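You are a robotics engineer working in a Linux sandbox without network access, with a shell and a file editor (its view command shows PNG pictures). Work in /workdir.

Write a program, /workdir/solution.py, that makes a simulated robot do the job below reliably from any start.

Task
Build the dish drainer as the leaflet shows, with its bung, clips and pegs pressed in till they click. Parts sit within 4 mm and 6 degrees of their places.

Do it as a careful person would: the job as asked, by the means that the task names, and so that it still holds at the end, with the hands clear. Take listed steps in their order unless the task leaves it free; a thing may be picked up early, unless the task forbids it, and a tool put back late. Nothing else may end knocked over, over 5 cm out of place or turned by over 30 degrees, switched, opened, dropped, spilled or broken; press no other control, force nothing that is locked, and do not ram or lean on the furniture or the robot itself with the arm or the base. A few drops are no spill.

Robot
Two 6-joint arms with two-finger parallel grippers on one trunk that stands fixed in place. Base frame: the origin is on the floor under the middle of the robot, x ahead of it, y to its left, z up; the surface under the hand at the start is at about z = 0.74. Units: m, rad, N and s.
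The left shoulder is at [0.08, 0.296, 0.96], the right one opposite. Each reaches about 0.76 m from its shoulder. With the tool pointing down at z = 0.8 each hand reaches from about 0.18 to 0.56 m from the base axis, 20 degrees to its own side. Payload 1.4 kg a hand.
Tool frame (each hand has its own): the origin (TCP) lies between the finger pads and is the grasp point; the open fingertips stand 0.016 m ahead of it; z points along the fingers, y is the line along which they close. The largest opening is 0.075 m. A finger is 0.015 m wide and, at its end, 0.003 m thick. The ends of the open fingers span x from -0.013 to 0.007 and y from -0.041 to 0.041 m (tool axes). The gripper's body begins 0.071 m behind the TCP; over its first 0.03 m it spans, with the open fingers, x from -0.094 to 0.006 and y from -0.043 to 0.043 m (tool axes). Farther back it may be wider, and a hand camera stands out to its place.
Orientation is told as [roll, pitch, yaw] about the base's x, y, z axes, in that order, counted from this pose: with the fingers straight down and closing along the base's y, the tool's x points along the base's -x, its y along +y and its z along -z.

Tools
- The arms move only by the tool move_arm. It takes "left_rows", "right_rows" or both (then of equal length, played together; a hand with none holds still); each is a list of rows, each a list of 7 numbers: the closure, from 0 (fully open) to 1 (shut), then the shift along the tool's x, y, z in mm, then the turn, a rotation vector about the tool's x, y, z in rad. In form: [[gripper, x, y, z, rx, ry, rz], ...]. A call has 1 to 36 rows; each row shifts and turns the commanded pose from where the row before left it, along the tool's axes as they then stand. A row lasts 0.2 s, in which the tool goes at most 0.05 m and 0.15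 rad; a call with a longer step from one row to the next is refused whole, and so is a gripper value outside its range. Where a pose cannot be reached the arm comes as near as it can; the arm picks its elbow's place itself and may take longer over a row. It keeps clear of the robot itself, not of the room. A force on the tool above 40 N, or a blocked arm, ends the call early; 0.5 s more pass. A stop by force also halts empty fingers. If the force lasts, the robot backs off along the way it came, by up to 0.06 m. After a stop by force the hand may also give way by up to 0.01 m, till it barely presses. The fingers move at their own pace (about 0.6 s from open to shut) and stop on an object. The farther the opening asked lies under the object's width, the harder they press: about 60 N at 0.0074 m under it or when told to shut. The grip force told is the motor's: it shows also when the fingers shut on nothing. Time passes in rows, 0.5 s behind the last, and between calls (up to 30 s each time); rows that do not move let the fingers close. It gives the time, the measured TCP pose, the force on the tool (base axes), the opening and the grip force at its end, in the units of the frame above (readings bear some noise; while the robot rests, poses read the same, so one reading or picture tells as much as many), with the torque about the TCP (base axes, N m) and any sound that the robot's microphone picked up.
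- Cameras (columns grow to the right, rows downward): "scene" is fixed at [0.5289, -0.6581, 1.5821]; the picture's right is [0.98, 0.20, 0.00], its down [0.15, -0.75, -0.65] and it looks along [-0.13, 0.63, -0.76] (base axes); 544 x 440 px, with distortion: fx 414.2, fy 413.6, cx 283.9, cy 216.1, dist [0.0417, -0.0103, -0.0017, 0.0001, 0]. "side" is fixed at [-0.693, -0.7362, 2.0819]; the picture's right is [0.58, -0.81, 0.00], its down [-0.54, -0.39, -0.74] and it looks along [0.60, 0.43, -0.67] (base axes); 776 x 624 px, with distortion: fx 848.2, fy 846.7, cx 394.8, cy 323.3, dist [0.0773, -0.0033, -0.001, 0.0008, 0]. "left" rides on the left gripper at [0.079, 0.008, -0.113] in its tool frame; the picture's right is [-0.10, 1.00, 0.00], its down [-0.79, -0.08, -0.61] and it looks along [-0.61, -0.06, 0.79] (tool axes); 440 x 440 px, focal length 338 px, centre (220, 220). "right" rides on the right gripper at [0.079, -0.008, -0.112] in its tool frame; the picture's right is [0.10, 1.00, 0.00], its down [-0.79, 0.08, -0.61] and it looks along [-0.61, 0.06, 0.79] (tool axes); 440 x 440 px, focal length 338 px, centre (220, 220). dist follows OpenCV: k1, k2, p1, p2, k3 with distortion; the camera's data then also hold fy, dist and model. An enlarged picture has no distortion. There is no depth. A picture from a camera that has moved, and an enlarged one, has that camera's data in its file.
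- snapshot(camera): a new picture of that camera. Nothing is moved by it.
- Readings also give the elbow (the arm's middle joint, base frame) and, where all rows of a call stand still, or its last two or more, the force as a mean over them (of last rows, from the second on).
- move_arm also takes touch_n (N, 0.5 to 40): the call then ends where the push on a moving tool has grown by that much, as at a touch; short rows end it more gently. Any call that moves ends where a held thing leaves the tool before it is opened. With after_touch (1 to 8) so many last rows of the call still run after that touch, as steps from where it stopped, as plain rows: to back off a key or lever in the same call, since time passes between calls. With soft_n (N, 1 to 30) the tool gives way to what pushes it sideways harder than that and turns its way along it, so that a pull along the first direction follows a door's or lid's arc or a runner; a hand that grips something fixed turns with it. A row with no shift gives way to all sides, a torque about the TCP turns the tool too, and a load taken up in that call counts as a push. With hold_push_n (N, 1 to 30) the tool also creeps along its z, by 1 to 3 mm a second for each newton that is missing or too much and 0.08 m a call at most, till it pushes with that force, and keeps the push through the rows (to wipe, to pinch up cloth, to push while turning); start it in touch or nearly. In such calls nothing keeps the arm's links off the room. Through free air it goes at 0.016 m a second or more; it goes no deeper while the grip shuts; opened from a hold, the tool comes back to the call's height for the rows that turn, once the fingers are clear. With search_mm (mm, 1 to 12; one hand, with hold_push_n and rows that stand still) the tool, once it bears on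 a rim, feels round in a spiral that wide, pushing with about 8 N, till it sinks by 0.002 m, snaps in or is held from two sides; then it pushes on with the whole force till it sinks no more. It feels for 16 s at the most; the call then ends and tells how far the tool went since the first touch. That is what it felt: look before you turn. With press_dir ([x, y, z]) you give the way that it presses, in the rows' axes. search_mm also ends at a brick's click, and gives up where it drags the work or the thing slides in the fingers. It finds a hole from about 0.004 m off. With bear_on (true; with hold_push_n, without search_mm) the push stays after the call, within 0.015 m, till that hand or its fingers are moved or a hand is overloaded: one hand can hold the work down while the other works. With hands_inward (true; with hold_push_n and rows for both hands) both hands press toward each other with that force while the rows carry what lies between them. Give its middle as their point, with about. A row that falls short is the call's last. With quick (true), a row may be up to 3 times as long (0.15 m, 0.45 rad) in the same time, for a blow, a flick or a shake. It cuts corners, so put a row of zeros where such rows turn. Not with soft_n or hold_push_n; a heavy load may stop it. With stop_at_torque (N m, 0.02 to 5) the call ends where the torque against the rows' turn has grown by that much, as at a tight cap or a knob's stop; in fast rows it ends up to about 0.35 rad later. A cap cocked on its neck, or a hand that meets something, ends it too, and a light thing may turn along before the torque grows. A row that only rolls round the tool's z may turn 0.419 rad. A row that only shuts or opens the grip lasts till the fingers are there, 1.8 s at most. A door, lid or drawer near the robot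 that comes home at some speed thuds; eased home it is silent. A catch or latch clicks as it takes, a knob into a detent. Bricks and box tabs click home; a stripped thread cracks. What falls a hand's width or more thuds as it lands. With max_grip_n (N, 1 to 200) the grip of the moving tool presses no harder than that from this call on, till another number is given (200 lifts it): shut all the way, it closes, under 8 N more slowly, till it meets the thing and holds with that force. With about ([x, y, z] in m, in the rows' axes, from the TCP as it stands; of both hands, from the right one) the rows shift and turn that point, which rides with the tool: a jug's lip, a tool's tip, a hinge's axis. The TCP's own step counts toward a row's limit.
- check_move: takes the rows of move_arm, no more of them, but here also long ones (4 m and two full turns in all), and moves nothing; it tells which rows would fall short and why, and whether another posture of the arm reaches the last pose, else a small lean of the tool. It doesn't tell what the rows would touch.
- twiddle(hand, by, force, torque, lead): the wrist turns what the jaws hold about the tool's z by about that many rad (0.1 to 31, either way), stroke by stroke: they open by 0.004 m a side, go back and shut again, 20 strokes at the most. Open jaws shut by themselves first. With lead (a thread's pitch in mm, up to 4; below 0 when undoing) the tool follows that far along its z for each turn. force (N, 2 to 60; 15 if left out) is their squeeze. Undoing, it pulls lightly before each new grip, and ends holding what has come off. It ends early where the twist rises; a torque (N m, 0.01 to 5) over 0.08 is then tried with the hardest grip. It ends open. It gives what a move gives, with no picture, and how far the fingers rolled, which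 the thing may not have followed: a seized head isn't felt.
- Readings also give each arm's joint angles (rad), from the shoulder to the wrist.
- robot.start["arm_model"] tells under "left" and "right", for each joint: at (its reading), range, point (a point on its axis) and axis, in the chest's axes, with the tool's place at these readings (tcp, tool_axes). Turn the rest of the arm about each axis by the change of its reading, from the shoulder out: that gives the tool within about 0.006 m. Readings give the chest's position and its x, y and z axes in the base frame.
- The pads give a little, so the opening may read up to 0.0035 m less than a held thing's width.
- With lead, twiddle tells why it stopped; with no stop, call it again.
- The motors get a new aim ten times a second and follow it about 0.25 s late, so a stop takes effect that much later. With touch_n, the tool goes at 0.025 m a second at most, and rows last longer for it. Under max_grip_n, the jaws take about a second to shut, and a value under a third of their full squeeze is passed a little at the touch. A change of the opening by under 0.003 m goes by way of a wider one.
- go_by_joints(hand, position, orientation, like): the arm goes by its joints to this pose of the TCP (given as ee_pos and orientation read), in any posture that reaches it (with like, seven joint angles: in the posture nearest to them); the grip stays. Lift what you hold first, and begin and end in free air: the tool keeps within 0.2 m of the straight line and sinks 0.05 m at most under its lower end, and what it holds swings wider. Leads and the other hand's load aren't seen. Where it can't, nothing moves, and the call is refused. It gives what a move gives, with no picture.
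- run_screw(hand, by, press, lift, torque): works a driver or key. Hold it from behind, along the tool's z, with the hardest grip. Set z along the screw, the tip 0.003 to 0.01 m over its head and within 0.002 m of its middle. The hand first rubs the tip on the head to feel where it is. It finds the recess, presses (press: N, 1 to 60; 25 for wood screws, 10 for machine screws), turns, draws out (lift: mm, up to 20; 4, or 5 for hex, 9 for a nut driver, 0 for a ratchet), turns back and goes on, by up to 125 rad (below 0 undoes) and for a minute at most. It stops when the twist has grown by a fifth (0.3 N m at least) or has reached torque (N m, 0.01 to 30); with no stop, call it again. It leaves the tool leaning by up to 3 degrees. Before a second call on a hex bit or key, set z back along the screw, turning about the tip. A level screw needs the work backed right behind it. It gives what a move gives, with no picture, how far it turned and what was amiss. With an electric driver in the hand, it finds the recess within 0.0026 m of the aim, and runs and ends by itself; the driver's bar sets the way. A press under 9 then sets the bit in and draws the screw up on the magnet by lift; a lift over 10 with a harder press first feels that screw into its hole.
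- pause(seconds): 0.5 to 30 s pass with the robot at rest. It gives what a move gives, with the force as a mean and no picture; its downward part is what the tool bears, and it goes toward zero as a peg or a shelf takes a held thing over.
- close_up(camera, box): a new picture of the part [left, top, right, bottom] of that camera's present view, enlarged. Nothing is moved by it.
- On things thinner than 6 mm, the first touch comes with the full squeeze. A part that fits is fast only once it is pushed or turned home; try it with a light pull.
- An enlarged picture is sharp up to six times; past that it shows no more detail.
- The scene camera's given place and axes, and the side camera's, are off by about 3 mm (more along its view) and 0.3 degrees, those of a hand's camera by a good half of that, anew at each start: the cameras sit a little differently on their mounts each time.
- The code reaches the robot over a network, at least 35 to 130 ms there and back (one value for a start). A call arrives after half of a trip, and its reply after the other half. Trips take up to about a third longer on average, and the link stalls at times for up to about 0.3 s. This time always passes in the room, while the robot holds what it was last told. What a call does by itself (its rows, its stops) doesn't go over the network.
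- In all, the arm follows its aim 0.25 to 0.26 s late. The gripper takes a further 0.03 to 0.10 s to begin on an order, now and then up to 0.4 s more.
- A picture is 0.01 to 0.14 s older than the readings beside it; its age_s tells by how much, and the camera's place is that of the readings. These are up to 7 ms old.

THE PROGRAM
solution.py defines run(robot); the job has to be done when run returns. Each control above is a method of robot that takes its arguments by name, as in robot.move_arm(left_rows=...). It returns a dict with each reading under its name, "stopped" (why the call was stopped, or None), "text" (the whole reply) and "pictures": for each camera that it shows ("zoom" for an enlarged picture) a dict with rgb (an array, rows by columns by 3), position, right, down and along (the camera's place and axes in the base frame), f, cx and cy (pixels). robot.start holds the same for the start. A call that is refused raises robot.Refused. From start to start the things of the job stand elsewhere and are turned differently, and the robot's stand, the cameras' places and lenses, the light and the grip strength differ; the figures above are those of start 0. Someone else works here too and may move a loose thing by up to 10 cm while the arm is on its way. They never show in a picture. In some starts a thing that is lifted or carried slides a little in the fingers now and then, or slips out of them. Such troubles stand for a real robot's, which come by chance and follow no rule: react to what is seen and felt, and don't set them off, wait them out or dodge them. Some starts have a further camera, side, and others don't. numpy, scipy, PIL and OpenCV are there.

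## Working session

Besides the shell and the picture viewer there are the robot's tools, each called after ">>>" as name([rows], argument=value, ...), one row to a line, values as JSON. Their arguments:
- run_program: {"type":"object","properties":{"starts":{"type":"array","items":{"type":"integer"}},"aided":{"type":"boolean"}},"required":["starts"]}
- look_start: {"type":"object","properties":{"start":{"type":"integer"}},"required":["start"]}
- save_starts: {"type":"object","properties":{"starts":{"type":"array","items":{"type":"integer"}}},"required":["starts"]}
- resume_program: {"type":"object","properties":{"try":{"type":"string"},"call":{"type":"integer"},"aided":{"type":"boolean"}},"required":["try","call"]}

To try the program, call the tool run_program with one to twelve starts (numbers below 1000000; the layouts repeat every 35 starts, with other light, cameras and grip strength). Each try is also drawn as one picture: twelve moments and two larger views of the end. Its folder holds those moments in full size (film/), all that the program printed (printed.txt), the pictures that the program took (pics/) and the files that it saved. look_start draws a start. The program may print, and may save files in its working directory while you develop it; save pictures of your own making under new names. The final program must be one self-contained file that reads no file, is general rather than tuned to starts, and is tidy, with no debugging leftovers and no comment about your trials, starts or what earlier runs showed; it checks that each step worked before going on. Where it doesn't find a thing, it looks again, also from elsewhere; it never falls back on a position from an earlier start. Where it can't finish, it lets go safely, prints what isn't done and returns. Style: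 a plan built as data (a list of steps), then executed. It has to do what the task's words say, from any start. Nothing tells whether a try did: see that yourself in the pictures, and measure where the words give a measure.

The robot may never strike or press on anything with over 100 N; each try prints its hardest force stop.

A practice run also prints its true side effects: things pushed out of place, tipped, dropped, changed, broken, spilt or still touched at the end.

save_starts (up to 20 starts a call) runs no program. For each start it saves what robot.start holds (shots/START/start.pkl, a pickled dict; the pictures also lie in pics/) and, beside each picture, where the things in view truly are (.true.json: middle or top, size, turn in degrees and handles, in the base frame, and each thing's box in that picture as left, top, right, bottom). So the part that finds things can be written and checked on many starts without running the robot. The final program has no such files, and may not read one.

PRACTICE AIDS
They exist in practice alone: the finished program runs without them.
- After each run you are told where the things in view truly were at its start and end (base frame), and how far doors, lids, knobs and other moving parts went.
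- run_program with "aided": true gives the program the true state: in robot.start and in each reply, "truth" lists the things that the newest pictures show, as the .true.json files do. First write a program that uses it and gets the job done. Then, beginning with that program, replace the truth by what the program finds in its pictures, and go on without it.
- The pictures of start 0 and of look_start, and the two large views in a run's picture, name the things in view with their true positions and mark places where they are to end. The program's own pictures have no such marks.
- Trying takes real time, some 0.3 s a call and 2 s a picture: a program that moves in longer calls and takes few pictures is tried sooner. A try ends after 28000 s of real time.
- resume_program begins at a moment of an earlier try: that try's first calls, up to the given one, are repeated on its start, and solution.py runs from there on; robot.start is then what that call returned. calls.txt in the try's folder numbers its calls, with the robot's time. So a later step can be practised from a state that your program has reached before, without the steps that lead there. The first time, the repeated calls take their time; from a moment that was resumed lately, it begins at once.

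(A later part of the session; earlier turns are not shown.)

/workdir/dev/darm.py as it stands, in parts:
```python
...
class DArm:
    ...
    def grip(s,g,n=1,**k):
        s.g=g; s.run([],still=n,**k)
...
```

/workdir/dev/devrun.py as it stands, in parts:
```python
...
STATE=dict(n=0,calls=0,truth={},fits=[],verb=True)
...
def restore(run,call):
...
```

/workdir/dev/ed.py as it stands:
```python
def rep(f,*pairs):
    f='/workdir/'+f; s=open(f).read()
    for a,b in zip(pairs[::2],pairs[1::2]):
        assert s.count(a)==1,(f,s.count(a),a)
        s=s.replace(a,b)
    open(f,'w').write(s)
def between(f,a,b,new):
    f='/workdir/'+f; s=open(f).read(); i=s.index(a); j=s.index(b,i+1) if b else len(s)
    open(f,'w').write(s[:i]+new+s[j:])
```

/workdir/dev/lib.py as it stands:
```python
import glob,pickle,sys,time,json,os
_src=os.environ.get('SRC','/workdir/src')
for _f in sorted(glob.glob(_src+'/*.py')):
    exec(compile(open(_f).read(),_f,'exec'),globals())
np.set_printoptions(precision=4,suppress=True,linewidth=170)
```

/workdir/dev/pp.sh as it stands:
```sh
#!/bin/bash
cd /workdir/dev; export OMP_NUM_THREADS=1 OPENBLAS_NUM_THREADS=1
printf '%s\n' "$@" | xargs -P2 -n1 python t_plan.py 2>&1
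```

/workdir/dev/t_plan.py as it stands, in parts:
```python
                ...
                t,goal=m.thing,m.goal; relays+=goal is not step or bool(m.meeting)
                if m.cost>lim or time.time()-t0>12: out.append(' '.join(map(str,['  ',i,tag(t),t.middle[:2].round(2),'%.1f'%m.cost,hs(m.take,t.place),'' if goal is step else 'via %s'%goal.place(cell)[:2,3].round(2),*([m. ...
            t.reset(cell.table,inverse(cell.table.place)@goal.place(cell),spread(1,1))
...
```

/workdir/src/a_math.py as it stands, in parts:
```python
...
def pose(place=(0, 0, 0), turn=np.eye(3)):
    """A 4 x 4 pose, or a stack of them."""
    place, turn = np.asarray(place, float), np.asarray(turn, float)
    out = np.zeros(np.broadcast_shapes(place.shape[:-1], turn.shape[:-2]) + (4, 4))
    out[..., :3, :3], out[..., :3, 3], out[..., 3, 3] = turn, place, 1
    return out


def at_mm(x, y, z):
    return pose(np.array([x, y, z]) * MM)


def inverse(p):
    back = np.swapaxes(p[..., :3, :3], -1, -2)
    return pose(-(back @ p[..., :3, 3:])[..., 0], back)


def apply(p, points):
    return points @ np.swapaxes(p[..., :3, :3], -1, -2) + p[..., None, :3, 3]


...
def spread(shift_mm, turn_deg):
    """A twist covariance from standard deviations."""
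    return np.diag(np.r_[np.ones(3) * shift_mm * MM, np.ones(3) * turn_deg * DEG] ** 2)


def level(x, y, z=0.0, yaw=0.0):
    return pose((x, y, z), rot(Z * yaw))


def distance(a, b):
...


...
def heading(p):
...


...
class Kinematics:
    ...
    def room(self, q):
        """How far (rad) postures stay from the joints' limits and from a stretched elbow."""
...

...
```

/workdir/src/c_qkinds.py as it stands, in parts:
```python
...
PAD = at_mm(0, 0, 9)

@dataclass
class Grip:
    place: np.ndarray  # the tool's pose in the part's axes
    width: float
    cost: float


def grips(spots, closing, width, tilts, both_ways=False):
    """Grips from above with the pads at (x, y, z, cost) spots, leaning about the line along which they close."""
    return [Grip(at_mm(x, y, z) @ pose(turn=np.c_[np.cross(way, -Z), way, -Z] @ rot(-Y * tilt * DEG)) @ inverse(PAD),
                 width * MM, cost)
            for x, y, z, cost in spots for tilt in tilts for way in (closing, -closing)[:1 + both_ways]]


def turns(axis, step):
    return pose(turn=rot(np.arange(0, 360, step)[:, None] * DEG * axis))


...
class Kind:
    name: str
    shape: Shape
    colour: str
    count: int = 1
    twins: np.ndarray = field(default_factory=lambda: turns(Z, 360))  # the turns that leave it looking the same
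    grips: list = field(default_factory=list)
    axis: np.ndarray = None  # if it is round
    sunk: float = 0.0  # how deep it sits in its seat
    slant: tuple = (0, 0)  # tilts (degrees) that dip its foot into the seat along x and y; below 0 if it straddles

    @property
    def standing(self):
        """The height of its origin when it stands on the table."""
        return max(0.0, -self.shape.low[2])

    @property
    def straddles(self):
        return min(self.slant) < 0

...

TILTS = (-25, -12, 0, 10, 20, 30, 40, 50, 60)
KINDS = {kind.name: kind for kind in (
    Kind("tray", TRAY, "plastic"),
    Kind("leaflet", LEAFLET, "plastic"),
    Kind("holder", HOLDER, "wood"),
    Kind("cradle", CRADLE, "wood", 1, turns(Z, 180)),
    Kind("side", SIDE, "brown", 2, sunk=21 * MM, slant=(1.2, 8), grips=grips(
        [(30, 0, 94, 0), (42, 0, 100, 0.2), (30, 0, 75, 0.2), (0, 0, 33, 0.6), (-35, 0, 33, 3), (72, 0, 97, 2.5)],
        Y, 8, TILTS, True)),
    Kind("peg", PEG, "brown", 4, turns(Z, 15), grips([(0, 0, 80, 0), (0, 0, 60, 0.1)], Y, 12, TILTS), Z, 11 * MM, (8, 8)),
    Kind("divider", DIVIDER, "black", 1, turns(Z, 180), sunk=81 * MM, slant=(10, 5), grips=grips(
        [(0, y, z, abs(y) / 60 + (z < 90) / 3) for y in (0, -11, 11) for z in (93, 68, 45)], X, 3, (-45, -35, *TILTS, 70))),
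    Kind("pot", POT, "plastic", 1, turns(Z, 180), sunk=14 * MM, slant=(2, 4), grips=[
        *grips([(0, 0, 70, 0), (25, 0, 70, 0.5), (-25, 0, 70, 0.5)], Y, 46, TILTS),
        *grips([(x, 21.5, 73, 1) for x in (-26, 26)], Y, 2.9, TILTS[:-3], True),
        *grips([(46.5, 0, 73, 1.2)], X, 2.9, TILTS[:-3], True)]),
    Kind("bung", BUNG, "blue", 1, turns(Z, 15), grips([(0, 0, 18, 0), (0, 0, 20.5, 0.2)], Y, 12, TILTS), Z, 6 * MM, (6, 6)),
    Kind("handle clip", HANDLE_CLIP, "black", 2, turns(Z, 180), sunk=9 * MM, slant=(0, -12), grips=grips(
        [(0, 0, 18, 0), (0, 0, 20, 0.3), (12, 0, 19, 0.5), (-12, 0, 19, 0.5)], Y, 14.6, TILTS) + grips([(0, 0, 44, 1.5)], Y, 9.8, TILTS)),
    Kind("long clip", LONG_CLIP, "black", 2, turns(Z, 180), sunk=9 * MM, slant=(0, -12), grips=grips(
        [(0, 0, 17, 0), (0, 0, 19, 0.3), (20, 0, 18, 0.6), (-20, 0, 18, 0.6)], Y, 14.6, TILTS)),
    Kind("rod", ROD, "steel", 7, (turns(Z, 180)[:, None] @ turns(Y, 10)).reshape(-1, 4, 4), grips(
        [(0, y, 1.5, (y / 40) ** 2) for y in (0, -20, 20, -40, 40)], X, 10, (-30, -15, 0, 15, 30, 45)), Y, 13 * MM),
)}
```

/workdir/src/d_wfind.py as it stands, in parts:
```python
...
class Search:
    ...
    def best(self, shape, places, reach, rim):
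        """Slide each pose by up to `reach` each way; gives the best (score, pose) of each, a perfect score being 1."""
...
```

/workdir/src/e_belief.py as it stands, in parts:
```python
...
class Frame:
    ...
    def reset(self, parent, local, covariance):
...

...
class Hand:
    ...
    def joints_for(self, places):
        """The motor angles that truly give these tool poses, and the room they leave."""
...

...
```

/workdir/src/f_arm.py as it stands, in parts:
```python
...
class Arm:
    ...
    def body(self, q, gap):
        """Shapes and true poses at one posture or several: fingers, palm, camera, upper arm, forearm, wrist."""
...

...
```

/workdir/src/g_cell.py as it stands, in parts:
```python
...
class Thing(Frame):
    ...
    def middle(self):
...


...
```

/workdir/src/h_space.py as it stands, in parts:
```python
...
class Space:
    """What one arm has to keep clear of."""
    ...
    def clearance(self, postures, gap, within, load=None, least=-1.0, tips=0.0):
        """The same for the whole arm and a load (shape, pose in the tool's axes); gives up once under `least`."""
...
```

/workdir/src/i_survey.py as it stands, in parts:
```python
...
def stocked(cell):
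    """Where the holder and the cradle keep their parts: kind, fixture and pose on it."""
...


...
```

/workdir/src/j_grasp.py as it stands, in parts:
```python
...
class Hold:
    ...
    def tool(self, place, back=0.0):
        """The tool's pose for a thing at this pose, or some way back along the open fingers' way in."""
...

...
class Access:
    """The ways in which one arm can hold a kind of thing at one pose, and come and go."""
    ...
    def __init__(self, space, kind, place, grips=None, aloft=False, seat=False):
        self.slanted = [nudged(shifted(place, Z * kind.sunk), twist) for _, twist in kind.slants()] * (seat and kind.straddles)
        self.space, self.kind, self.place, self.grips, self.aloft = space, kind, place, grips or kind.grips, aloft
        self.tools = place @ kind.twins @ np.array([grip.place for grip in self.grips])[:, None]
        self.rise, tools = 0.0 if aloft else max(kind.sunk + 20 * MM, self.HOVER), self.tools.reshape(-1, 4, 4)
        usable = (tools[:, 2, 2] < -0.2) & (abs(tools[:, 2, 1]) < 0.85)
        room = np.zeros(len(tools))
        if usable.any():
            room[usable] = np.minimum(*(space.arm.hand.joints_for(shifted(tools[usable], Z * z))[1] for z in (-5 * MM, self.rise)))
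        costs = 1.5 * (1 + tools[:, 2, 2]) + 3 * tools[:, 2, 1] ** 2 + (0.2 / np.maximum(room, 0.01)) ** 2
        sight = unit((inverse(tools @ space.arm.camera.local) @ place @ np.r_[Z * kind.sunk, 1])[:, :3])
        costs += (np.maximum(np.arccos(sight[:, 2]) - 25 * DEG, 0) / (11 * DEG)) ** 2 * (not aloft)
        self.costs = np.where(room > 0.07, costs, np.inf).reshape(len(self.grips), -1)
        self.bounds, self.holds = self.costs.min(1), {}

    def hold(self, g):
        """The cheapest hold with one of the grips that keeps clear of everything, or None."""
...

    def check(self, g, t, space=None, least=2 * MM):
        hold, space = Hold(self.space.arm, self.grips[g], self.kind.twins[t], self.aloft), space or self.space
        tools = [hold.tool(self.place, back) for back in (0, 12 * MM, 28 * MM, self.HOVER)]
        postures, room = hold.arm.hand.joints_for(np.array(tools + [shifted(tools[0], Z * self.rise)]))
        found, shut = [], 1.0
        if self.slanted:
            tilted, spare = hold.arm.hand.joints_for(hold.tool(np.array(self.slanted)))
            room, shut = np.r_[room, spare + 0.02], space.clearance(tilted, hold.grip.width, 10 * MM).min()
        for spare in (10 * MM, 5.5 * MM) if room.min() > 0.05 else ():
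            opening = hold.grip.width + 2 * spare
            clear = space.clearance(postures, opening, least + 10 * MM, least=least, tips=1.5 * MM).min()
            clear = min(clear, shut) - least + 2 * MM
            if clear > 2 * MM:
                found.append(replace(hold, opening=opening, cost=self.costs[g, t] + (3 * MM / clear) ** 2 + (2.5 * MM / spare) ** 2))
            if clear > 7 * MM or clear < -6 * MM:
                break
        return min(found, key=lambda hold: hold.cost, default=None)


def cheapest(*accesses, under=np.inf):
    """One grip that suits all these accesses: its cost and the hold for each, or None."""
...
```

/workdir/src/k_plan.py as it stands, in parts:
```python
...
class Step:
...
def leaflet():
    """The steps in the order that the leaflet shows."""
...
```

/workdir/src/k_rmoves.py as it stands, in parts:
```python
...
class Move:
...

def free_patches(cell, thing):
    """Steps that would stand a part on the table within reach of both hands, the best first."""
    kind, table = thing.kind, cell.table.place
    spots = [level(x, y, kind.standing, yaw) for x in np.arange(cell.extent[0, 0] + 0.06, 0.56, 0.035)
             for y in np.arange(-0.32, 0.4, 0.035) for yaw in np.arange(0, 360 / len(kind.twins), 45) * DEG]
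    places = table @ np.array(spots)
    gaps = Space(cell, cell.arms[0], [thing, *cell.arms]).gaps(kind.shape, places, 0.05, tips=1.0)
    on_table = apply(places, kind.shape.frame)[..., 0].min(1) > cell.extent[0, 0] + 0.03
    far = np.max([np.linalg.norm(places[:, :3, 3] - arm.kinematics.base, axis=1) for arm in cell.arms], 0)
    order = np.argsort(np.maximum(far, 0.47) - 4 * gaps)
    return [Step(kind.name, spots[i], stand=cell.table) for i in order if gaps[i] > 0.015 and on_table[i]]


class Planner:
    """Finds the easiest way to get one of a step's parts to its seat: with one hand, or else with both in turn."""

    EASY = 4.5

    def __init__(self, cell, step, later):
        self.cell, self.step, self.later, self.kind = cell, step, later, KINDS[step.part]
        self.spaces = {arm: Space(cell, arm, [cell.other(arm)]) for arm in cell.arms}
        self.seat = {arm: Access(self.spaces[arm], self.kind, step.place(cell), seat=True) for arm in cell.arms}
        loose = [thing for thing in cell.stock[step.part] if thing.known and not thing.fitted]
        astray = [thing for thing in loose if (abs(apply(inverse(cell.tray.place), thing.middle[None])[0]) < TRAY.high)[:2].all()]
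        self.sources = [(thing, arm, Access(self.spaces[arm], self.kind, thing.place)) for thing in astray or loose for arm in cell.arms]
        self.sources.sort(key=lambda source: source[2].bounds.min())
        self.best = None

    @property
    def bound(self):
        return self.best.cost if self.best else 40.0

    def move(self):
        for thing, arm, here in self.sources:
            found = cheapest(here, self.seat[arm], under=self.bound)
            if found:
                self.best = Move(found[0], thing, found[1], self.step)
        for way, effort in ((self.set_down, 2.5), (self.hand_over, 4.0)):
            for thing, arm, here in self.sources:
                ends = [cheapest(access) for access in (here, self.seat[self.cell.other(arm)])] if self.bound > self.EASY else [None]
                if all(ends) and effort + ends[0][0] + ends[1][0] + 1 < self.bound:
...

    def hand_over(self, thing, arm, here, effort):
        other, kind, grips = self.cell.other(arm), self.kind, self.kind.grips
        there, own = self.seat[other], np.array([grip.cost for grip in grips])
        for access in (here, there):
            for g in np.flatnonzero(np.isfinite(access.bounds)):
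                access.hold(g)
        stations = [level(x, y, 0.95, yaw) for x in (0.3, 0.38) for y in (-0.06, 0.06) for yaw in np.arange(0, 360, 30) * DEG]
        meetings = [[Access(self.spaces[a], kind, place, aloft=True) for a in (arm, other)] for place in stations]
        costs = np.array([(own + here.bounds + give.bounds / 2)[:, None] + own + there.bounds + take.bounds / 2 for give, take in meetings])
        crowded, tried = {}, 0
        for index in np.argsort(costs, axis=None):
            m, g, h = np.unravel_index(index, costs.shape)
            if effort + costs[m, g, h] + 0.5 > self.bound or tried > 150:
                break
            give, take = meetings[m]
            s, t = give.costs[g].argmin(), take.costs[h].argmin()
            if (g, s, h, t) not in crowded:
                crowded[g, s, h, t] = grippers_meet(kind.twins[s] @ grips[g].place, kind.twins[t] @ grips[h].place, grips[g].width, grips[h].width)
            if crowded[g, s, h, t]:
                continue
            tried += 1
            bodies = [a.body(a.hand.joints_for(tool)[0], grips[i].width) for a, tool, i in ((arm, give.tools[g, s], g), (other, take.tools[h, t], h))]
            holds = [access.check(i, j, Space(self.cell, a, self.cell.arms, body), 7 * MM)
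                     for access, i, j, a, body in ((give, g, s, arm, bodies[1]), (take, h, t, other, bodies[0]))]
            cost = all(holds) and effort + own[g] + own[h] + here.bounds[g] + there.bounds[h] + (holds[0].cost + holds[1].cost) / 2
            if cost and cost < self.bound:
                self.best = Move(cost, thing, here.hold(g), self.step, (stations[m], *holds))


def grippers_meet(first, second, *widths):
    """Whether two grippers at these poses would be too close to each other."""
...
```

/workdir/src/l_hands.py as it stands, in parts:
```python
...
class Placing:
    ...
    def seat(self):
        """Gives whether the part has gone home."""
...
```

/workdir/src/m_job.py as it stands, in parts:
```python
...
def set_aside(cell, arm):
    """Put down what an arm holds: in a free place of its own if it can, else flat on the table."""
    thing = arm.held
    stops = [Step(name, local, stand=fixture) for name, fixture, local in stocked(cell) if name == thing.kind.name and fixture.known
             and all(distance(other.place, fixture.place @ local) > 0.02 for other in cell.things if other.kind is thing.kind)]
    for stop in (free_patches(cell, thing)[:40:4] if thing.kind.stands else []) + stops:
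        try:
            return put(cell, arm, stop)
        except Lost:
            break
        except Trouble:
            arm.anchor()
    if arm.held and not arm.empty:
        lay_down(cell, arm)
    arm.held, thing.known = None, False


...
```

View /workdir/shots/1/pics/000_side.png

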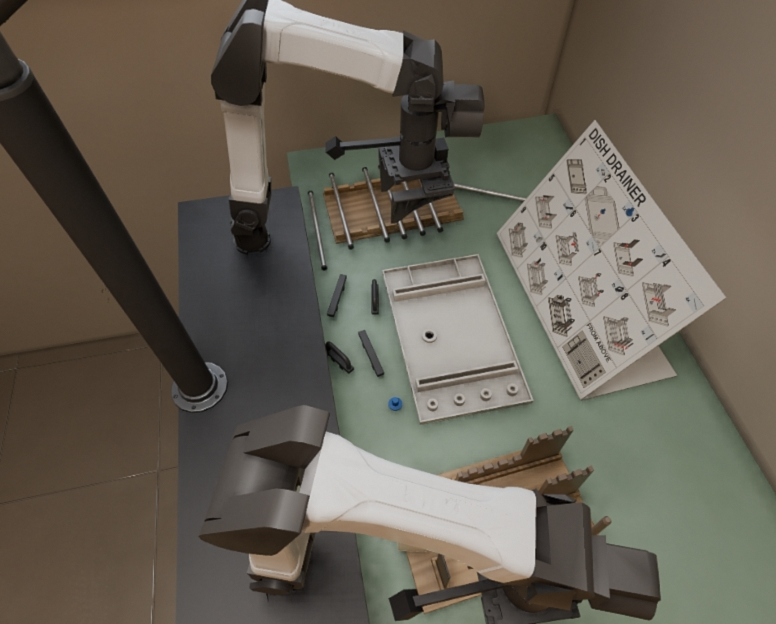

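```bash
cd /workdir/dev; python - <<'E'
from ed import *
between('src/c_qkinds.py','@dataclass\nclass Grip','def turns(','''@dataclass
class Grip:
    place: np.ndarray  # the tool's pose in the part's axes
    width: float
    cost: float
    skew: float = 0.0  # the angle between the pads and the faces that they close on


def grips(spots, closing, width, tilts, skews=(0,), both_ways=False):
    """Grips from above with the pads at (x, y, z, cost) spots, leaning about the line along which they close."""
    return [Grip(at_mm(x, y, z) @ pose(turn=np.c_[np.cross(way, -Z), way, -Z] @ rot(X * skew * DEG) @ rot(-Y * tilt * DEG))
                 @ inverse(PAD), width * MM, cost + (skew / 20) ** 2, skew * DEG)
            for x, y, z, cost in spots for tilt in tilts for skew in skews for way in (closing, -closing)[:1 + both_ways]]


''')
rep('src/c_qkinds.py',"""    slant: tuple = (0, 0)  # tilts (degrees) that dip its foot into the seat along x and y; below 0 if it straddles
""","""    slant: tuple = (0, 0)  # tilts (degrees) that dip its foot into the seat along x and y; below 0 if it straddles
    rough: list = field(default_factory=list)  # grips that only do for fetching it from an awkward place
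""")
between('src/c_qkinds.py','TILTS = ',None,'''TILTS = (-25, -12, 0, 10, 20, 30, 40, 50, 60)
SKEWS = (-36, -27, -18, -9, 0, 9, 18, 27, 36)
KINDS = {kind.name: kind for kind in (
    Kind("tray", TRAY, "plastic"),
    Kind("leaflet", LEAFLET, "plastic"),
    Kind("holder", HOLDER, "wood"),
    Kind("cradle", CRADLE, "wood", 1, turns(Z, 180)),
    Kind("side", SIDE, "brown", 2, sunk=21 * MM, slant=(1.2, 8),
         grips=grips([(30, 0, 94, 0), (42, 0, 100, 0.2), (30, 0, 75, 0.2), (0, 0, 33, 0.6), (-35, 0, 33, 3), (72, 0, 97, 2.5)],
                     Y, 8, TILTS, both_ways=True)),
    Kind("peg", PEG, "brown", 4, turns(Z, 15), axis=Z, sunk=11 * MM, slant=(8, 8),
         grips=grips([(0, 0, 80, 0), (0, 0, 60, 0.1)], Y, 12, TILTS)),
    Kind("divider", DIVIDER, "black", 1, turns(Z, 180), sunk=81 * MM, slant=(10, 5),
         grips=grips([(0, y, z, abs(y) / 60 + (z < 90) / 3) for y in (0, -11, 11) for z in (93, 68, 45)], X, 3, (-45, -35, *TILTS, 70))
         + grips([(0, 0, z, 1.5) for z in (94.5, 60, 40)], Y, 39, TILTS)),
    Kind("pot", POT, "plastic", 1, turns(Z, 180), sunk=14 * MM, slant=(2, 4),
         grips=grips([(0, 0, 70, 0), (25, 0, 70, 0.5), (-25, 0, 70, 0.5)], Y, 46, TILTS)
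         + grips([(x, 21.5, 73, 1) for x in (-26, 26)], Y, 2.9, TILTS[:-3], both_ways=True)
         + grips([(46.5, 0, 73, 1.2)], X, 2.9, TILTS[:-3], both_ways=True),
         rough=grips([(x, 0, 76, 0) for x in (-36, 0, 36)], Y, 46, TILTS[2::2], SKEWS[2:-2:2])
         + grips([(x, 21.5, 77, 1) for x in (-30, 30)], Y, 2.9, TILTS[::2], SKEWS, True)
         + grips([(46.5, 0, 77, 1)], X, 2.9, TILTS[::2], SKEWS, True)),
    Kind("bung", BUNG, "blue", 1, turns(Z, 15), axis=Z, sunk=6 * MM, slant=(6, 6),
         grips=grips([(0, 0, 18, 0), (0, 0, 20.5, 0.2)], Y, 12, TILTS),
         rough=grips([(0, 0, 20.5, 0)], Y, 12, TILTS, SKEWS)),
    Kind("handle clip", HANDLE_CLIP, "black", 2, turns(Z, 180), sunk=9 * MM, slant=(0, -12),
         grips=grips([(0, 0, 18, 0), (0, 0, 20, 0.3), (12, 0, 19, 0.5), (-12, 0, 19, 0.5)], Y, 14.6, TILTS),
         rough=grips([(0, 0, 43.4, 0)], Y, 9.8, TILTS, SKEWS)),
    Kind("long clip", LONG_CLIP, "black", 2, turns(Z, 180), sunk=9 * MM, slant=(0, -12),
         grips=grips([(0, 0, 17, 0), (0, 0, 19, 0.3), (20, 0, 18, 0.6), (-20, 0, 18, 0.6)], Y, 14.6, TILTS),
         rough=grips([(x, 0, 14, abs(x) / 80) for x in (-42, 0, 42)], Y, 14.6, TILTS[::2], SKEWS)),
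    Kind("rod", ROD, "steel", 7, (turns(Z, 180)[:, None] @ turns(Y, 8)).reshape(-1, 4, 4), axis=Y, sunk=13 * MM,
         grips=grips([(0, y, 1.5, (y / 40) ** 2) for y in (0, -20, 20, -40, 40)], X, 10, (-30, -15, 0, 15, 30, 45)),
         rough=grips([(0, y, z, (y / 70) ** 2 + z - 1.5) for y in (-99, -80, -55, 0, 55, 80, 99) for z in (1.5, 3, 4.5)],
                     X, 10, (-30, -15, 0, 15, 30, 45))),
)}
''')
rep('src/j_grasp.py',"(11 * DEG)) ** 2 * (not aloft)","(11 * DEG)) ** 2 * seat",
"""            clear = space.clearance(postures, opening, least + 10 * MM, least=least, tips=1.5 * MM).min()
""","""            tips = 1.5 * MM + spare * abs(tools[0][2, 1])
            clear = space.clearance(postures, opening, least + 10 * MM, least=least, tips=tips).min()
""",
"""    def check(self, g, t,""","""    def best(self, count):
        \"\"\"The same access with only a few grips, the cheapest that work here.\"\"\"
        own = np.array([grip.cost for grip in self.grips])
        order = (g for g in np.argsort(own + self.bounds) if np.isfinite(self.bounds[g]) and self.hold(g))
        grips = [self.grips[g] for g in itertools.islice(order, count)]
        return grips and Access(self.space, self.kind, self.place, grips)

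    def check(self, g, t,""")
between('src/k_rmoves.py','def free_patches','    def hand_over(','''def free_patches(cell, thing):
    """Steps that would stand a part on the table, those best within reach of both hands first."""
    kind, table = thing.kind, cell.table.place
    period = 180 if kind.axis is Y else 360 / len(kind.twins)
    spots = [level(x, y, kind.standing, yaw) for x in np.arange(max(cell.extent[0, 0] + 0.05, 0.23), 0.6, 0.03)
             for y in np.arange(-0.5, 0.55, 0.035) for yaw in np.arange(0, period, 30) * DEG]
    places = table @ np.array(spots)
    gaps = Space(cell, cell.arms[0], [thing, *cell.arms]).gaps(kind.shape, places, 0.05, tips=1.0)
    corners = apply(places, kind.shape.frame)[..., :2]
    on_table = ((corners > cell.extent[0] + 0.03) & (corners < cell.extent[1] - 0.03)).all((1, 2))
    far = np.max([np.linalg.norm(places[:, :3, 3] - arm.kinematics.base, axis=1) for arm in cell.arms], 0)
    order = [i for i in np.argsort(np.maximum(far, 0.47) - 4 * gaps) if gaps[i] > 0.015 and on_table[i]]
    return [Step(kind.name, spots[i], stand=cell.table) for i in order[:10] + order[10::len(order) // 60 + 1]]


def free_places(cell, thing):
    """Steps that would put a part back in the holder or the cradle."""
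    others = [other for other in cell.things if other.kind is thing.kind and other is not thing]
    return [Step(name, local, stand=fixture) for name, fixture, local in stocked(cell)
            if name == thing.kind.name and fixture.known
            and all(thing.shape.distance(apply(inverse(fixture.place @ local) @ other.place, other.shape.skin), 0.02).min() > 0.012
                    for other in others)]


class Planner:
    """Finds the easiest way to get one of a step's parts to its seat: at once, by way of a stop, or from hand to hand."""

    EASY = 4.5

    def __init__(self, cell, step, later):
        self.cell, self.step, self.later, self.kind = cell, step, later, KINDS[step.part]
        self.spaces = {arm: Space(cell, arm, [cell.other(arm)]) for arm in cell.arms}
        self.seat = {arm: Access(self.spaces[arm], self.kind, step.place(cell), seat=True) for arm in cell.arms}
        loose = [thing for thing in cell.stock[step.part] if thing.known and not thing.fitted]
        astray = [thing for thing in loose if (abs(apply(inverse(cell.tray.place), thing.middle[None])[0]) < TRAY.high)[:2].all()]
        self.sources = [(thing, arm, Access(self.spaces[arm], self.kind, thing.place)) for thing in astray or loose for arm in cell.arms]
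        self.sources.sort(key=lambda source: source[2].bounds.min())
        self.best, self.stops = None, {}

    @property
    def bound(self):
        return self.best.cost if self.best else 60.0

    def move(self):
        for thing, arm, here in self.sources:
            found = cheapest(here, self.seat[arm], under=self.bound)
            if found:
                self.best = Move(found[0], thing, found[1], self.step)
        last_leg = min((found[0] for found in map(cheapest, self.seat.values()) if found), default=np.inf)
        for way, effort in ((self.set_down, 2.5), (self.hand_over, 4.0), (self.fetch, 4.0)):
            for thing, arm, here in self.sources:
                if self.bound > max(self.EASY, effort + last_leg + 2):
                    way(thing, arm, here, effort)
        return self.best

    def fetch(self, thing, arm, _, effort):
        if self.kind.rough:
            self.set_down(thing, arm, Access(self.spaces[arm], self.kind, thing.place, self.kind.rough), effort)

    def set_down(self, thing, arm, here, effort):
        here = here.best(12)
        start = here and cheapest(here)
        if not start or effort + start[0] + 2 > self.bound:
            return
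        if thing not in self.stops:
            spare_seats = [replace(step) for step in self.later if step.part == self.step.part == "side"]
            self.stops[thing] = free_places(self.cell, thing) + (free_patches(self.cell, thing) if self.kind.stands else spare_seats)
        for count, stop in enumerate(self.stops[thing]):
            if count > 14 and self.bound < effort + start[0] + 8:
                break
            place = stop.place(self.cell)
            first = cheapest(here, Access(self.spaces[arm], self.kind, place, here.grips), under=self.bound - effort - 1.5)
            for taker in self.cell.arms if first else ():
                second = cheapest(Access(self.spaces[taker], self.kind, place), self.seat[taker], under=self.bound - effort - first[0])
                if second:
                    self.best = Move(effort + first[0] + second[0], thing, first[1], stop)

''')
rep('src/k_rmoves.py',"""        there, own = self.seat[other], np.array([grip.cost for grip in grips])
""","""        there, own = self.seat[other], np.array([grip.cost for grip in grips])
        ends = [cheapest(access) for access in (here, there)]
        if not all(ends) or effort + ends[0][0] + ends[1][0] + 1 > self.bound:
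            return
""")
rep('src/m_job.py',"""    stops = [Step(name, local, stand=fixture) for name, fixture, local in stocked(cell) if name == thing.kind.name and fixture.known
             and all(distance(other.place, fixture.place @ local) > 0.02 for other in cell.things if other.kind is thing.kind)]
    for stop in (free_patches(cell, thing)[:40:4] if thing.kind.stands else []) + stops:
""","""    for stop in free_places(cell, thing) + (free_patches(cell, thing)[::4] if thing.kind.stands else []):
""")
rep('dev/t_plan.py',"'%.0fs'%(time.time()-t0)])))","'skew %.0f'%(m.take.grip.skew/DEG),'%.0fs'%(time.time()-t0)])))")
E
time LIM=9 ./pp.sh $(seq 0 23)
```

```text
0 [0.45 0.03] relays 1 29s
1 [0.4  0.08] relays 4 62s 
   11 rod1 [0.19 0.41] 7.6 l [  0 -55   1] lean 8 roll 8 op 30 via [ 0.26 -0.01] skew 0 19s 
   13 handle_clip1 [0.18 0.07] 9.5 r [ 0  0 43] lean 60 roll 9 op 21 via [ 0.23 -0.01] skew -9 11s
2 [0.45 0.08] relays 3 59s
3 [0.55 0.04] relays 2 35s 
   0 bung NONE [ 0.69 -0.28  0.75] 
   11 rod6 [0.72 0.38] 9.3 l [  0 -40   1] lean 32 roll 32 op 21  skew 0 6s 
   19 divider NONE [ 0.38 -0.34  0.8 ]
4 [0.41 0.13] relays 3 47s
5 [0.5  0.03] relays 3 64s 
   11 rod6 [0.68 0.4 ] 11.9 l [  0 -55   5] lean 24 roll -24 op 30 via [0.27 0.06] skew 0 21s
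6 [0.4  0.04] relays 2 54s 
   8 long_clip1 [ 0.19 -0.1 ] 9.6 l [ 0  0 14] lean 33 roll -27 op 26 via [0.23 0.2 ] skew 27 7s 
   11 rod1 [0.19 0.45] 9.7 l [0 0 5] lean 17 roll 8 op 21 via [0.28 0.38] skew 0 23s
7 [0.5  0.13] relays 1 31s 
   19 divider NONE [ 0.34 -0.25  0.8 ]
9 [0.45 0.09] relays 1 31s
8 [ 0.54 -0.01] relays 2 45s 
   18 pot0 [ 0.73 -0.48] 12.7 r [30 22 77] lean 47 roll 27 op 23 via [ 0.36 -0.01] skew -27 6s
10 [ 0.5  -0.02] relays 0 27s
12 [ 0.4  -0.01] relays 1 33s
11 [0.5  0.14] relays 3 51s 
   11 rod6 [0.69 0.5 ] 12.8 l [ 0 55  5] lean 47 roll 16 op 30 via [0.29 0.13] skew 0 10s 
   19 divider0 [ 0.31 -0.24] 9.7 l [  0 -11  68] lean 40 roll 0 op 23  skew 0 4s
14 [ 0.5  -0.02] relays 0 21s
13 [ 0.45 -0.02] relays 2 46s 
   11 rod4 [0.68 0.3 ] 9.8 l [0 0 3] lean 24 roll 24 op 30 via [ 0.24 -0.08] skew 0 17s
15 [ 0.5  -0.02] relays 1 28s
16 [ 0.56 -0.02] relays 2 48s 
   11 rod5 [0.71 0.33] 12.1 l [0 0 5] lean 32 roll -32 op 30 via [0.34 0.06] skew 0 19s
17 [ 0.41 -0.06] relays 3 70s 
   11 rod1 [0.18 0.31] 12.3 l [ 0 55  5] lean 24 roll -24 op 21 via [0.35 0.41] skew 0 29s
18 [0.5  0.14] relays 1 30s 
   11 rod NONE [0.69 0.52 0.75]
19 [0.5  0.08] relays 4 44s 
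   11 rod6 [0.71 0.42] 12.1 l [  0 -80   5] lean 24 roll -24 op 30 via [0.29 0.03] skew 0 11s 
   19 divider0 [ 0.33 -0.29] 15.1 r [  0 -11  68] lean 45 roll 0 op 23  [0.3  0.06] r [  0 -11  68] lean 45 roll 0 op 23 l [ 0  0 93] lean 50 roll 0 op 23 skew 0 6s
20 [0.49 0.09] relays 4 52s 
   11 rod4 [0.71 0.43] 12.7 l [  0 -99   5] lean 24 roll 24 op 30 via [0.32 0.43] skew 0 10s 
   19 divider0 [ 0.41 -0.32] 11.5 r [ 0 11 45] lean 50 roll 0 op 23  [0.38 0.06] r [ 0 11 45] lean 50 roll 0 op 23 l [  0 -11  93] lean 35 roll 0 op 23 skew 0 7s
21 [0.49 0.09] relays 3 33s 
   19 divider0 [ 0.4  -0.31] 11.8 r [  0 -11  68] lean 45 roll 0 op 23  [0.3  0.06] r [  0 -11  68] lean 45 roll 0 op 23 l [ 0  0 93] lean 50 roll 0 op 23 skew 0 6s
22 [0.55 0.03] relays 2 34s 
   11 rod6 [0.76 0.32] 14.5 l [  0 -99   5] lean 32 roll 32 op 30 via [0.35 0.36] skew 0 9s 
   19 divider NONE [ 0.4  -0.33  0.8 ]
23 [0.55 0.03] relays 1 25s 
   11 rod NONE [0.77 0.38 0.75] 
   19 divider NONE [ 0.43 -0.41  0.8 ]
real	8m33.054s
user	16m35.968s
sys	0m2.187s
```

```bash
cd /workdir/dev; cat > t_why.py <<'E'
"""t_why.py layout step arm seat|src|rough n"""
from devrun import *
STATE['log']=sys.stdout
upto=int(sys.argv[2]); ai=int(sys.argv[3]); what=sys.argv[4]
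cell=restore('000_off%02d'%int(sys.argv[1]),0); P_=leaflet()
for step in P_[:upto]:
    t=min([t for t in cell.stock[step.part] if not t.fitted],key=lambda t:t.place[0,3])
    t.reset(cell.table,inverse(cell.table.place)@step.place(cell),spread(1,1)); t.fitted=t.known=True; step.thing=t
step=P_[upto]; kind=KINDS[step.part]; arm=cell.arms[ai]; sp=Space(cell,arm,[cell.other(arm)])
t=[t for t in cell.stock[step.part] if not t.fitted][0]
A=Access(sp,kind,step.place(cell),seat=True) if what=='seat' else Access(sp,kind,t.place,kind.rough if what=='rough' else None)
print(step.part,A.place[:3,3],'finite',np.isfinite(A.costs).sum(),'leaflet',cell.stock['leaflet'][0].place[:3,3],heading(cell.stock['leaflet'][0].place)/DEG)
rows=[]
for g,t in zip(*np.nonzero(np.isfinite(A.costs))):
    grip=A.grips[g]; tool=A.tools[g,t]; q,room=arm.hand.joints_for(tool[None]); body=arm.body(q,grip.width+.011)
    gaps=[round(sp.gaps(s,p,.02,(1.5+5.5*abs(tool[2,1]))*MM*(i<2))[0]*1e3) for i,(s,p) in enumerate(body)]
    rows.append((-min(gaps),'%s w%.0f z %s cost %.1f room %.2f %s %s'%(((grip.place@PAD)[:3,3]*1e3).round(),grip.width*1e3,tool[:3,2].round(2),A.costs[g,t],room[0],gaps,bool(A.check(g,t)))))
for r in sorted(rows)[:int(sys.argv[5])]: print(r[1])
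E
for a in "7 19 0 seat" "22 19 0 seat" "3 0 1 rough" "18 11 0 rough" "23 11 0 rough"; do python t_why.py $a 5; done
```

```text
divider [0.5019 0.2771 0.748 ] finite 118 leaflet [0.6613 0.0933 0.7406] 2.295516865504558
[ 0.  0. 93.] w3 z [-0.   -0.21 -0.98] cost 5.2 room 0.46 [11, 11, 20, 20, 20, 20, 20] True
[ 0.  0. 93.] w3 z [-0. -0. -1.] cost 6.2 room 0.46 [10, 10, 20, 20, 20, 20, 20] True
[ 0. 11. 93.] w3 z [-0.   -0.43 -0.91] cost 4.8 room 0.44 [8, 8, 20, 20, 20, 20, 20] True
[ 0. 11. 93.] w3 z [-0.   -0.21 -0.98] cost 4.0 room 0.47 [7, 7, 20, 20, 20, 20, 20] True
[ 0. 11. 93.] w3 z [-0. -0. -1.] cost 5.9 room 0.46 [6, 6, 18, 20, 20, 20, 20] True
divider [0.5537 0.1767 0.7477] finite 54 leaflet [ 0.7255 -0.053   0.7403] -2.967141428782261
[ 0. 11. 93.] w3 z [-0.   -0.71 -0.71] cost 3.8 room 0.44 [4, 4, 20, 20, 20, 20, 20] True
[ 0.  0. 94.] w39 z [ 0.64 -0.   -0.77] cost 0.4 room 1.18 [3, 3, 20, 20, 20, 20, 20] True
[ 0.  0. 94.] w39 z [ 0.76 -0.   -0.64] cost 0.6 room 1.12 [4, 3, 20, 20, 20, 20, 20] True
[ 0.  0. 94.] w39 z [ 0.86 -0.   -0.5 ] cost 0.8 room 0.94 [4, 3, 20, 20, 20, 20, 20] True
[ 0.  0. 60.] w39 z [ 0.64 -0.   -0.77] cost 0.4 room 1.22 [2, 2, 20, 20, 20, 20, 20] False
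bung [ 0.691 -0.279  0.74 ] finite 265 leaflet [0.7118 0.0251 0.7402] -0.9857156776553073
[ 0.  0. 21.] w12 z [ 0.6   0.42 -0.68] cost 2.3 room 0.22 [-1, 4, -2, -2, 20, 20, 4] False
[ 0.  0. 20.] w12 z [ 0.6  -0.32 -0.73] cost 3.5 room 0.18 [4, 0, -3, 2, 20, 20, -2] False
[ 0.  0. 20.] w12 z [ 0.61  0.31 -0.73] cost 1.4 room 0.29 [-1, 4, -3, 2, 20, 20, 14] False
[ 0.  0. 20.] w12 z [ 0.62  0.2  -0.76] cost 0.9 room 0.34 [0, 3, -3, -2, 20, 20, 15] False
[ 0.  0. 20.] w12 z [ 0.62 -0.21 -0.76] cost 1.2 room 0.29 [3, 0, -3, 1, 20, 20, 11] False
rod [0.693 0.516 0.746] finite 569 leaflet [0.653  0.1263 0.7402] 2.6313344921030386
[  0. -55.   5.] w10 z [ 0.62  0.18 -0.77] cost 1.9 room 0.34 [2, 6, 20, 20, 20, 20, 20] False
[  0. -55.   5.] w10 z [ 0.62  0.18 -0.77] cost 3.0 room 0.17 [6, 2, 20, 20, 20, 20, 20] False
[ 0. 55.  5.] w10 z [ 0.62  0.18 -0.77] cost 1.9 room 0.37 [2, 6, 20, 20, 20, 20, 20] False
[ 0. 55.  5.] w10 z [ 0.62  0.18 -0.77] cost 1.9 room 0.39 [6, 2, 20, 20, 20, 20, 20] False
[ 0. 80.  5.] w10 z [ 0.62  0.18 -0.77] cost 1.9 room 0.34 [2, 6, 20, 20, 20, 20, 20] False
rod [0.773 0.381 0.746] finite 117 leaflet [0.7268 0.0162 0.7404] -2.7908409172735653
[ 0. 99.  5.] w10 z [ 0.58  0.42 -0.7 ] cost 1.2 room 0.27 [5, 4, 20, 3, 20, 20, 20] False
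[ 0. 55.  5.] w10 z [ 0.64  0.35 -0.68] cost 5.9 room 0.11 [6, 1, 20, 15, 20, 20, 20] False
[ 0. 80.  5.] w10 z [ 0.64  0.35 -0.68] cost 1.0 room 0.37 [6, 1, 20, 10, 20, 20, 20] False
[ 0. 99.  5.] w10 z [ 0.64  0.35 -0.68] cost 0.9 room 0.51 [4, 1, 20, 4, 20, 20, 20] False
[ 0. 99.  3.] w10 z [ 0.58  0.42 -0.7 ] cost 1.2 room 0.27 [4, 0, 20, 2, 20, 20, 20] False
```

```bash
cd /workdir/dev; for a in "7 19 1 src" "22 19 1 src" "23 19 1 src"; do python t_why.py $a 4; done; python - <<'E'
from devrun import *
k=KINDS['divider']; G_=k.grips
ok={}
for g in G_:
    for h in G_:
        for t in k.twins:
            if not grippers_meet(g.place,t@h.place,g.width,h.width):
                d=lambda g:(tuple(((g.place@PAD)[1:3,3]*1e3).round().astype(int).tolist()),round(g.width*1e3))
                ok.setdefault((d(g),d(h)),[]).append((round(np.arccos(-g.place[2,2])/DEG),round(np.arccos(-h.place[2,2])/DEG)))
print(len(ok),sum(map(len,ok.values())))
for key,v in ok.items():
    if key[1][1]==39 or key[0][1]==39: print(key,sorted(set(v))[:6])
E
```

```text
divider [ 0.339 -0.247  0.748] finite 175 leaflet [0.6613 0.0933 0.7406] 2.295516865504558
[  0. -11.  45.] w3 z [ 0.  0. -1.] cost 0.1 room 0.88 [5, 5, 20, 20, 20, 20, 20] True
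[  0. -11.  45.] w3 z [ 0.  0. -1.] cost 0.2 room 0.44 [5, 5, 20, 20, 20, 20, 20] True
[  0. -11.  45.] w3 z [ 0.01  0.17 -0.98] cost 0.1 room 0.81 [5, 5, 18, 20, 20, 20, 20] True
[  0. -11.  45.] w3 z [ 0.01  0.21 -0.98] cost 0.2 room 0.57 [5, 5, 20, 20, 20, 20, 20] True
divider [ 0.397 -0.329  0.748] finite 182 leaflet [ 0.7255 -0.053   0.7403] -2.967141428782261
[  0. -11.  45.] w3 z [ 0.  0. -1.] cost 0.2 room 0.50 [5, 5, 20, 20, 20, 20, 20] True
[  0. -11.  45.] w3 z [ 0.  0. -1.] cost 0.2 room 0.80 [5, 5, 20, 20, 20, 20, 20] True
[  0. -11.  45.] w3 z [ 0.01 -0.17 -0.98] cost 0.2 room 0.72 [5, 5, 18, 20, 20, 20, 20] True
[  0. -11.  45.] w3 z [ 0.01 -0.21 -0.98] cost 0.2 room 0.60 [5, 5, 20, 20, 20, 20, 20] True
divider [ 0.429 -0.407  0.748] finite 152 leaflet [0.7268 0.0162 0.7404] -2.7908409172735653
[  0. -11.  45.] w3 z [ 0.  0. -1.] cost 0.3 room 0.71 [5, 5, 20, 20, 20, 20, 20] True
[  0. -11.  45.] w3 z [ 0.  0. -1.] cost 1.0 room 0.20 [5, 5, 20, 20, 20, 20, 20] True
[  0. -11.  45.] w3 z [ 0.02 -0.17 -0.98] cost 0.2 room 0.83 [5, 5, 18, 20, 20, 20, 20] True
[  0. -11.  45.] w3 z [ 0.03 -0.21 -0.98] cost 0.5 room 0.30 [5, 5, 20, 20, 20, 20, 20] True
52 386
(((0, 93), 3), ((0, 40), 39)) [(25, 25)]
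(((-11, 93), 3), ((0, 40), 39)) [(12, 25)]
(((-11, 45), 3), ((0, 94), 39)) [(45, 25)]
(((0, 94), 39), ((-11, 45), 3)) [(12, 45), (25, 45)]
(((0, 40), 39), ((0, 93), 3)) [(25, 25)]
(((0, 40), 39), ((-11, 93), 3)) [(25, 25)]
```

```bash
cd /workdir/dev; cat > /tmp/t.py <<'E'
import sys; sys.path.insert(0,'/workdir/dev')
from devrun import *
STATE['log']=sys.stdout
k=KINDS['divider']
T=(-70,-60,-50,-40,-25,-12,0,12,25,40,50,60,70)
k.grips=grips([(0,y,z,0) for y in (0,-13,13) for z in (94,68,48,32)],X,3,T)+grips([(0,0,z,0) for z in (94.5,60,40,28)],Y,39,T)
tl=lambda g:round(np.arctan2(g.place[2,0],-g.place[2,2])/DEG)
d=lambda g:(*((g.place@PAD)[1:3,3]*1e3).round().astype(int).tolist(),round(g.width*1e3),tl(g))
memo={}
for n in map(int,sys.argv[1:]):
    cell=restore('000_off%02d'%n,0); P_=leaflet()
    for step in P_[:19]:
        t=[t for t in cell.stock[step.part] if not t.fitted][0]
        t.reset(cell.table,inverse(cell.table.place)@step.place(cell),spread(1,1)); t.fitted=t.known=True; step.thing=t
    l,r=cell.arms
    A=Access(Space(cell,r,[l]),k,cell.stock['divider'][0].place); B=Access(Space(cell,l,[r]),k,P_[19].place(cell),seat=True)
    a=[g for g in range(len(k.grips)) if np.isfinite(A.bounds[g]) and A.hold(g)]; b=[g for g in range(len(k.grips)) if np.isfinite(B.bounds[g]) and B.hold(g)]
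    print(n,len(a),[(d(k.grips[g]),round(B.bounds[g])) for g in b])
    res=[]
    for g in a:
        for h in b:
            for ti,t in enumerate(k.twins):
                if (g,h,ti) not in memo: memo[g,h,ti]=grippers_meet(k.grips[g].place,t@k.grips[h].place,k.grips[g].width+.012,k.grips[h].width+.012)
                if not memo[g,h,ti]: res.append((round(A.bounds[g]+B.bounds[h],1),d(k.grips[g]),d(k.grips[h]),ti))
    print('  ',len(res),sorted(res)[:7])
E
(python /tmp/t.py 7 22 & python /tmp/t.py 23 19 > /tmp/o2; wait; cat /tmp/o2) | sed 's/np.float64//g; s/, /,/g'
```

```text
7 125 [((0,94,3,12),6),((0,94,3,0),7),((-13,94,3,0),8),((13,94,3,25),5),((13,94,3,12),4),((13,94,3,0),7),((13,68,3,0),2),((0,94,39,-40),1),((0,94,39,-50),1),((0,94,39,-60),1),((0,94,39,-70),1)]
   45 [((1.9),(-13,48,3,60),(0,94,39,-40),0),((1.9),(-13,48,3,60),(0,94,39,-40),1),((2.2),(-13,48,3,60),(0,94,39,-50),0),((2.2),(-13,48,3,60),(0,94,39,-50),1),((2.4),(-13,48,3,60),(0,94,39,-60),0),((2.4),(-13,48,3,60),(0,94,39,-60),1),((2.7),(-13,48,3,60),(0,94,39,-70),0)]
22 117 [((0,94,3,50),9),((13,94,3,40),6),((0,94,39,-40),1),((0,94,39,-50),1),((0,94,39,-60),1),((0,94,39,-70),1)]
   19 [((6.3),(-13,32,3,25),(13,94,3,40),1),((6.8),(0,32,3,40),(13,94,3,40),1),((7.5),(-13,32,3,40),(13,94,3,40),1),((7.5),(-13,48,3,40),(13,94,3,40),1),((8.5),(13,32,3,50),(13,94,3,40),1),((9.8),(-13,32,3,25),(0,94,3,50),1),((9.8),(-13,48,3,25),(0,94,3,50),1)]
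23 140 [((0,94,3,50),7),((13,94,3,50),5),((13,94,3,40),4),((0,94,39,-40),1),((0,94,39,-50),1),((0,94,39,-60),1),((0,94,39,-70),1)]
   30 [((4.7),(-13,32,3,25),(13,94,3,40),1),((4.8),(-13,48,3,40),(13,94,3,40),1),((4.9),(-13,32,3,40),(13,94,3,40),1),((4.9),(0,32,3,40),(13,94,3,40),1),((5.0),(-13,48,3,50),(13,94,3,40),1),((5.0),(0,48,3,50),(13,94,3,40),1),((5.2),(-13,68,3,60),(13,94,3,40),1)]
19 106 [((0,94,3,50),5),((0,94,3,40),2),((0,94,3,25),2),((0,94,3,12),3),((0,94,3,0),7),((0,94,3,-25),4),((0,94,3,-40),4),((-13,94,3,40),4),((-13,94,3,25),3),((-13,94,3,12),3),((-13,94,3,0),7),((-13,94,3,-40),3),((-13,94,3,-50),4),((13,94,3,50),4),((13,94,3,40),2),((13,94,3,25),2),((13,94,3,12),2),((13,94,3,0),8),((13,94,3,-12),8),((13,94,3,-25),5),((13,94,3,-40),8),((13,68,3,0),2),((0,94,39,-40),1),((0,94,39,-50),1),((0,94,39,-60),1),((0,94,39,-70),1)]
   214 [((2.2),(-13,32,3,25),(13,94,3,40),1),((2.4),(-13,32,3,40),(13,94,3,25),1),((2.4),(0,32,3,40),(13,94,3,25),1),((2.5),(-13,32,3,40),(13,94,3,40),1),((2.5),(-13,48,3,40),(13,94,3,40),1),((2.5),(0,32,3,40),(13,94,3,40),1),((2.7),(-13,32,3,50),(13,94,3,25),1)]
```

```bash
cd /workdir/dev; python - <<'E'
from ed import *
rep('src/c_qkinds.py',"""for y in (0, -11, 11) for z in (93, 68, 45)], X, 3, (-45, -35, *TILTS, 70))
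         + grips([(0, 0, z, 1.5) for z in (94.5, 60, 40)], Y, 39, TILTS)),""","""for y in (0, -13, 13) for z in (94, 68, 48, 32)],
                     X, 3, (-60, -50, -38, *TILTS, 70)) + grips([(0, 0, 94.5, 1.5)], Y, 39, TILTS)),""",
"turns(Y, 8)","turns(Y, 6)","""for z in (1.5, 3, 4.5)],
                     X, 10, (-30, -15, 0, 15, 30, 45))),""","""for z in (1.5, 3, 4.3, 5.3)],
                     X, 10, (-30, -15, 0, 14, 26, 36, 45))),""","(y / 70) ** 2 + z - 1.5)","(y / 70) ** 2 + (z - 1.5) ** 2 / 3)")
E
export OMP_NUM_THREADS=1; (ONLY=divider LIM=5 python t_plan.py 3 7 22 23 19 20 21 11 > /tmp/o2 & ONLY=rod python -m cProfile -o /tmp/prof t_plan.py 18 23; wait; cat /tmp/o2); python -c "
import pstats; pstats.Stats('/tmp/prof').sort_stats('cumtime').print_stats(22)" | grep -v "^$" | cut -c1-130 | tail -22
```

```text
18 [0.5  0.14] relays 1 27s 
   11 rod5 [0.69 0.52] 13.0 l [0 0 4] lean 36 roll 36 op 30 via [0.31 0.48] skew 0 16s
23 [0.55 0.03] relays 1 34s 
   11 rod6 [0.77 0.38] 14.3 l [ 0 80  4] lean 46 roll -12 op 30 via [ 0.34 -0.01] skew 0 17s
3 [0.55 0.04] relays 0 4s 
   19 divider NONE [ 0.38 -0.34  0.8 ]
7 [0.5  0.13] relays 1 5s 
   19 divider0 [ 0.34 -0.25] 9.6 r [  0 -13  48] lean 60 roll 0 op 23  [0.3  0.06] r [  0 -13  48] lean 60 roll 0 op 23 l [ 0  0 94] lean 40 roll 0 op 50 skew 0 5s
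22 [0.55 0.03] relays 0 4s 
   19 divider NONE [ 0.4  -0.33  0.8 ]
23 [0.55 0.03] relays 1 5s 
   19 divider0 [ 0.43 -0.41] 14.3 r [ 0 13 32] lean 60 roll 0 op 23  [ 0.3  -0.06] r [ 0 13 32] lean 60 roll 0 op 23 l [ 0  0 94] lean 50 roll 0 op 23 skew 0 5s
19 [0.5  0.08] relays 1 5s 
   19 divider0 [ 0.33 -0.29] 10.5 r [  0 -13  32] lean 50 roll 0 op 23  [0.3  0.06] r [  0 -13  32] lean 50 roll 0 op 23 l [ 0  0 94] lean 40 roll 0 op 23 skew 0 5s
20 [0.49 0.09] relays 1 5s 
   19 divider0 [ 0.41 -0.32] 9.1 r [  0 -13  32] lean 50 roll 0 op 23  [0.3  0.06] r [  0 -13  32] lean 50 roll 0 op 23 l [ 0  0 94] lean 40 roll 0 op 23 skew 0 5s
21 [0.49 0.09] relays 1 6s 
   19 divider0 [ 0.4  -0.31] 9.8 r [  0 -13  32] lean 50 roll 0 op 23  [0.3  0.06] r [  0 -13  32] lean 50 roll 0 op 23 l [ 0  0 94] lean 40 roll 0 op 23 skew 0 6s
11 [0.5  0.14] relays 1 5s 
   19 divider0 [ 0.31 -0.24] 9.6 r [  0 -13  48] lean 60 roll 0 op 23  [0.3  0.06] r [  0 -13  48] lean 60 roll 0 op 23 l [ 0  0 94] lean 40 roll 0 op 50 skew 0 5s
    410/1    0.005    0.000   61.735   61.735 {built-in method builtins.exec}
        1    0.004    0.004   61.735   61.735 t_plan.py:1(<module>)
       16    0.001    0.000   57.390    3.587 /workdir/src/k_rmoves.py:56(move)
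      860    0.035    0.000   49.055    0.057 /workdir/src/j_grasp.py:42(hold)
     4208    0.111    0.000   49.005    0.012 /workdir/src/j_grasp.py:59(check)
     7066    0.142    0.000   40.352    0.006 /workdir/src/h_space.py:30(clearance)
    19615   14.578    0.001   40.155    0.002 /workdir/src/h_space.py:18(gaps)
      210    0.013    0.000   37.974    0.181 /workdir/src/j_grasp.py:79(cheapest)
        4    0.000    0.000   28.417    7.104 /workdir/src/k_rmoves.py:68(fetch)
        8    0.004    0.000   27.918    3.490 /workdir/src/k_rmoves.py:72(set_down)
   735518   20.743    0.000   20.743    0.000 {method 'reduce' of 'numpy.ufunc' objects}
   250770    0.113    0.000   18.639    0.000 {method 'all' of 'numpy.ndarray' objects}
    16306    0.135    0.000   16.173    0.001 /workdir/src/e_belief.py:104(_causes)
    16306    1.517    0.000   15.827    0.001 /workdir/src/a_math.py:177(gravity)
     4620    0.069    0.000   12.384    0.003 /workdir/src/e_belief.py:121(joints_for)
        8    0.000    0.000   11.133    1.392 /workdir/src/j_grasp.py:52(best)
       24    0.002    0.000   11.115    0.463 /workdir/src/j_grasp.py:55(<genexpr>)
    55984    3.430    0.000    7.989    0.000 /workdir/src/a_math.py:159(links)
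    36483    4.603    0.000    7.742    0.000 /workdir/src/b_geom.py:54(distance)
        2    0.005    0.002    7.047    3.524 /workdir/src/k_rmoves.py:13(free_patches)
     7066    0.107    0.000    6.981    0.001 /workdir/src/f_arm.py:100(body)
```

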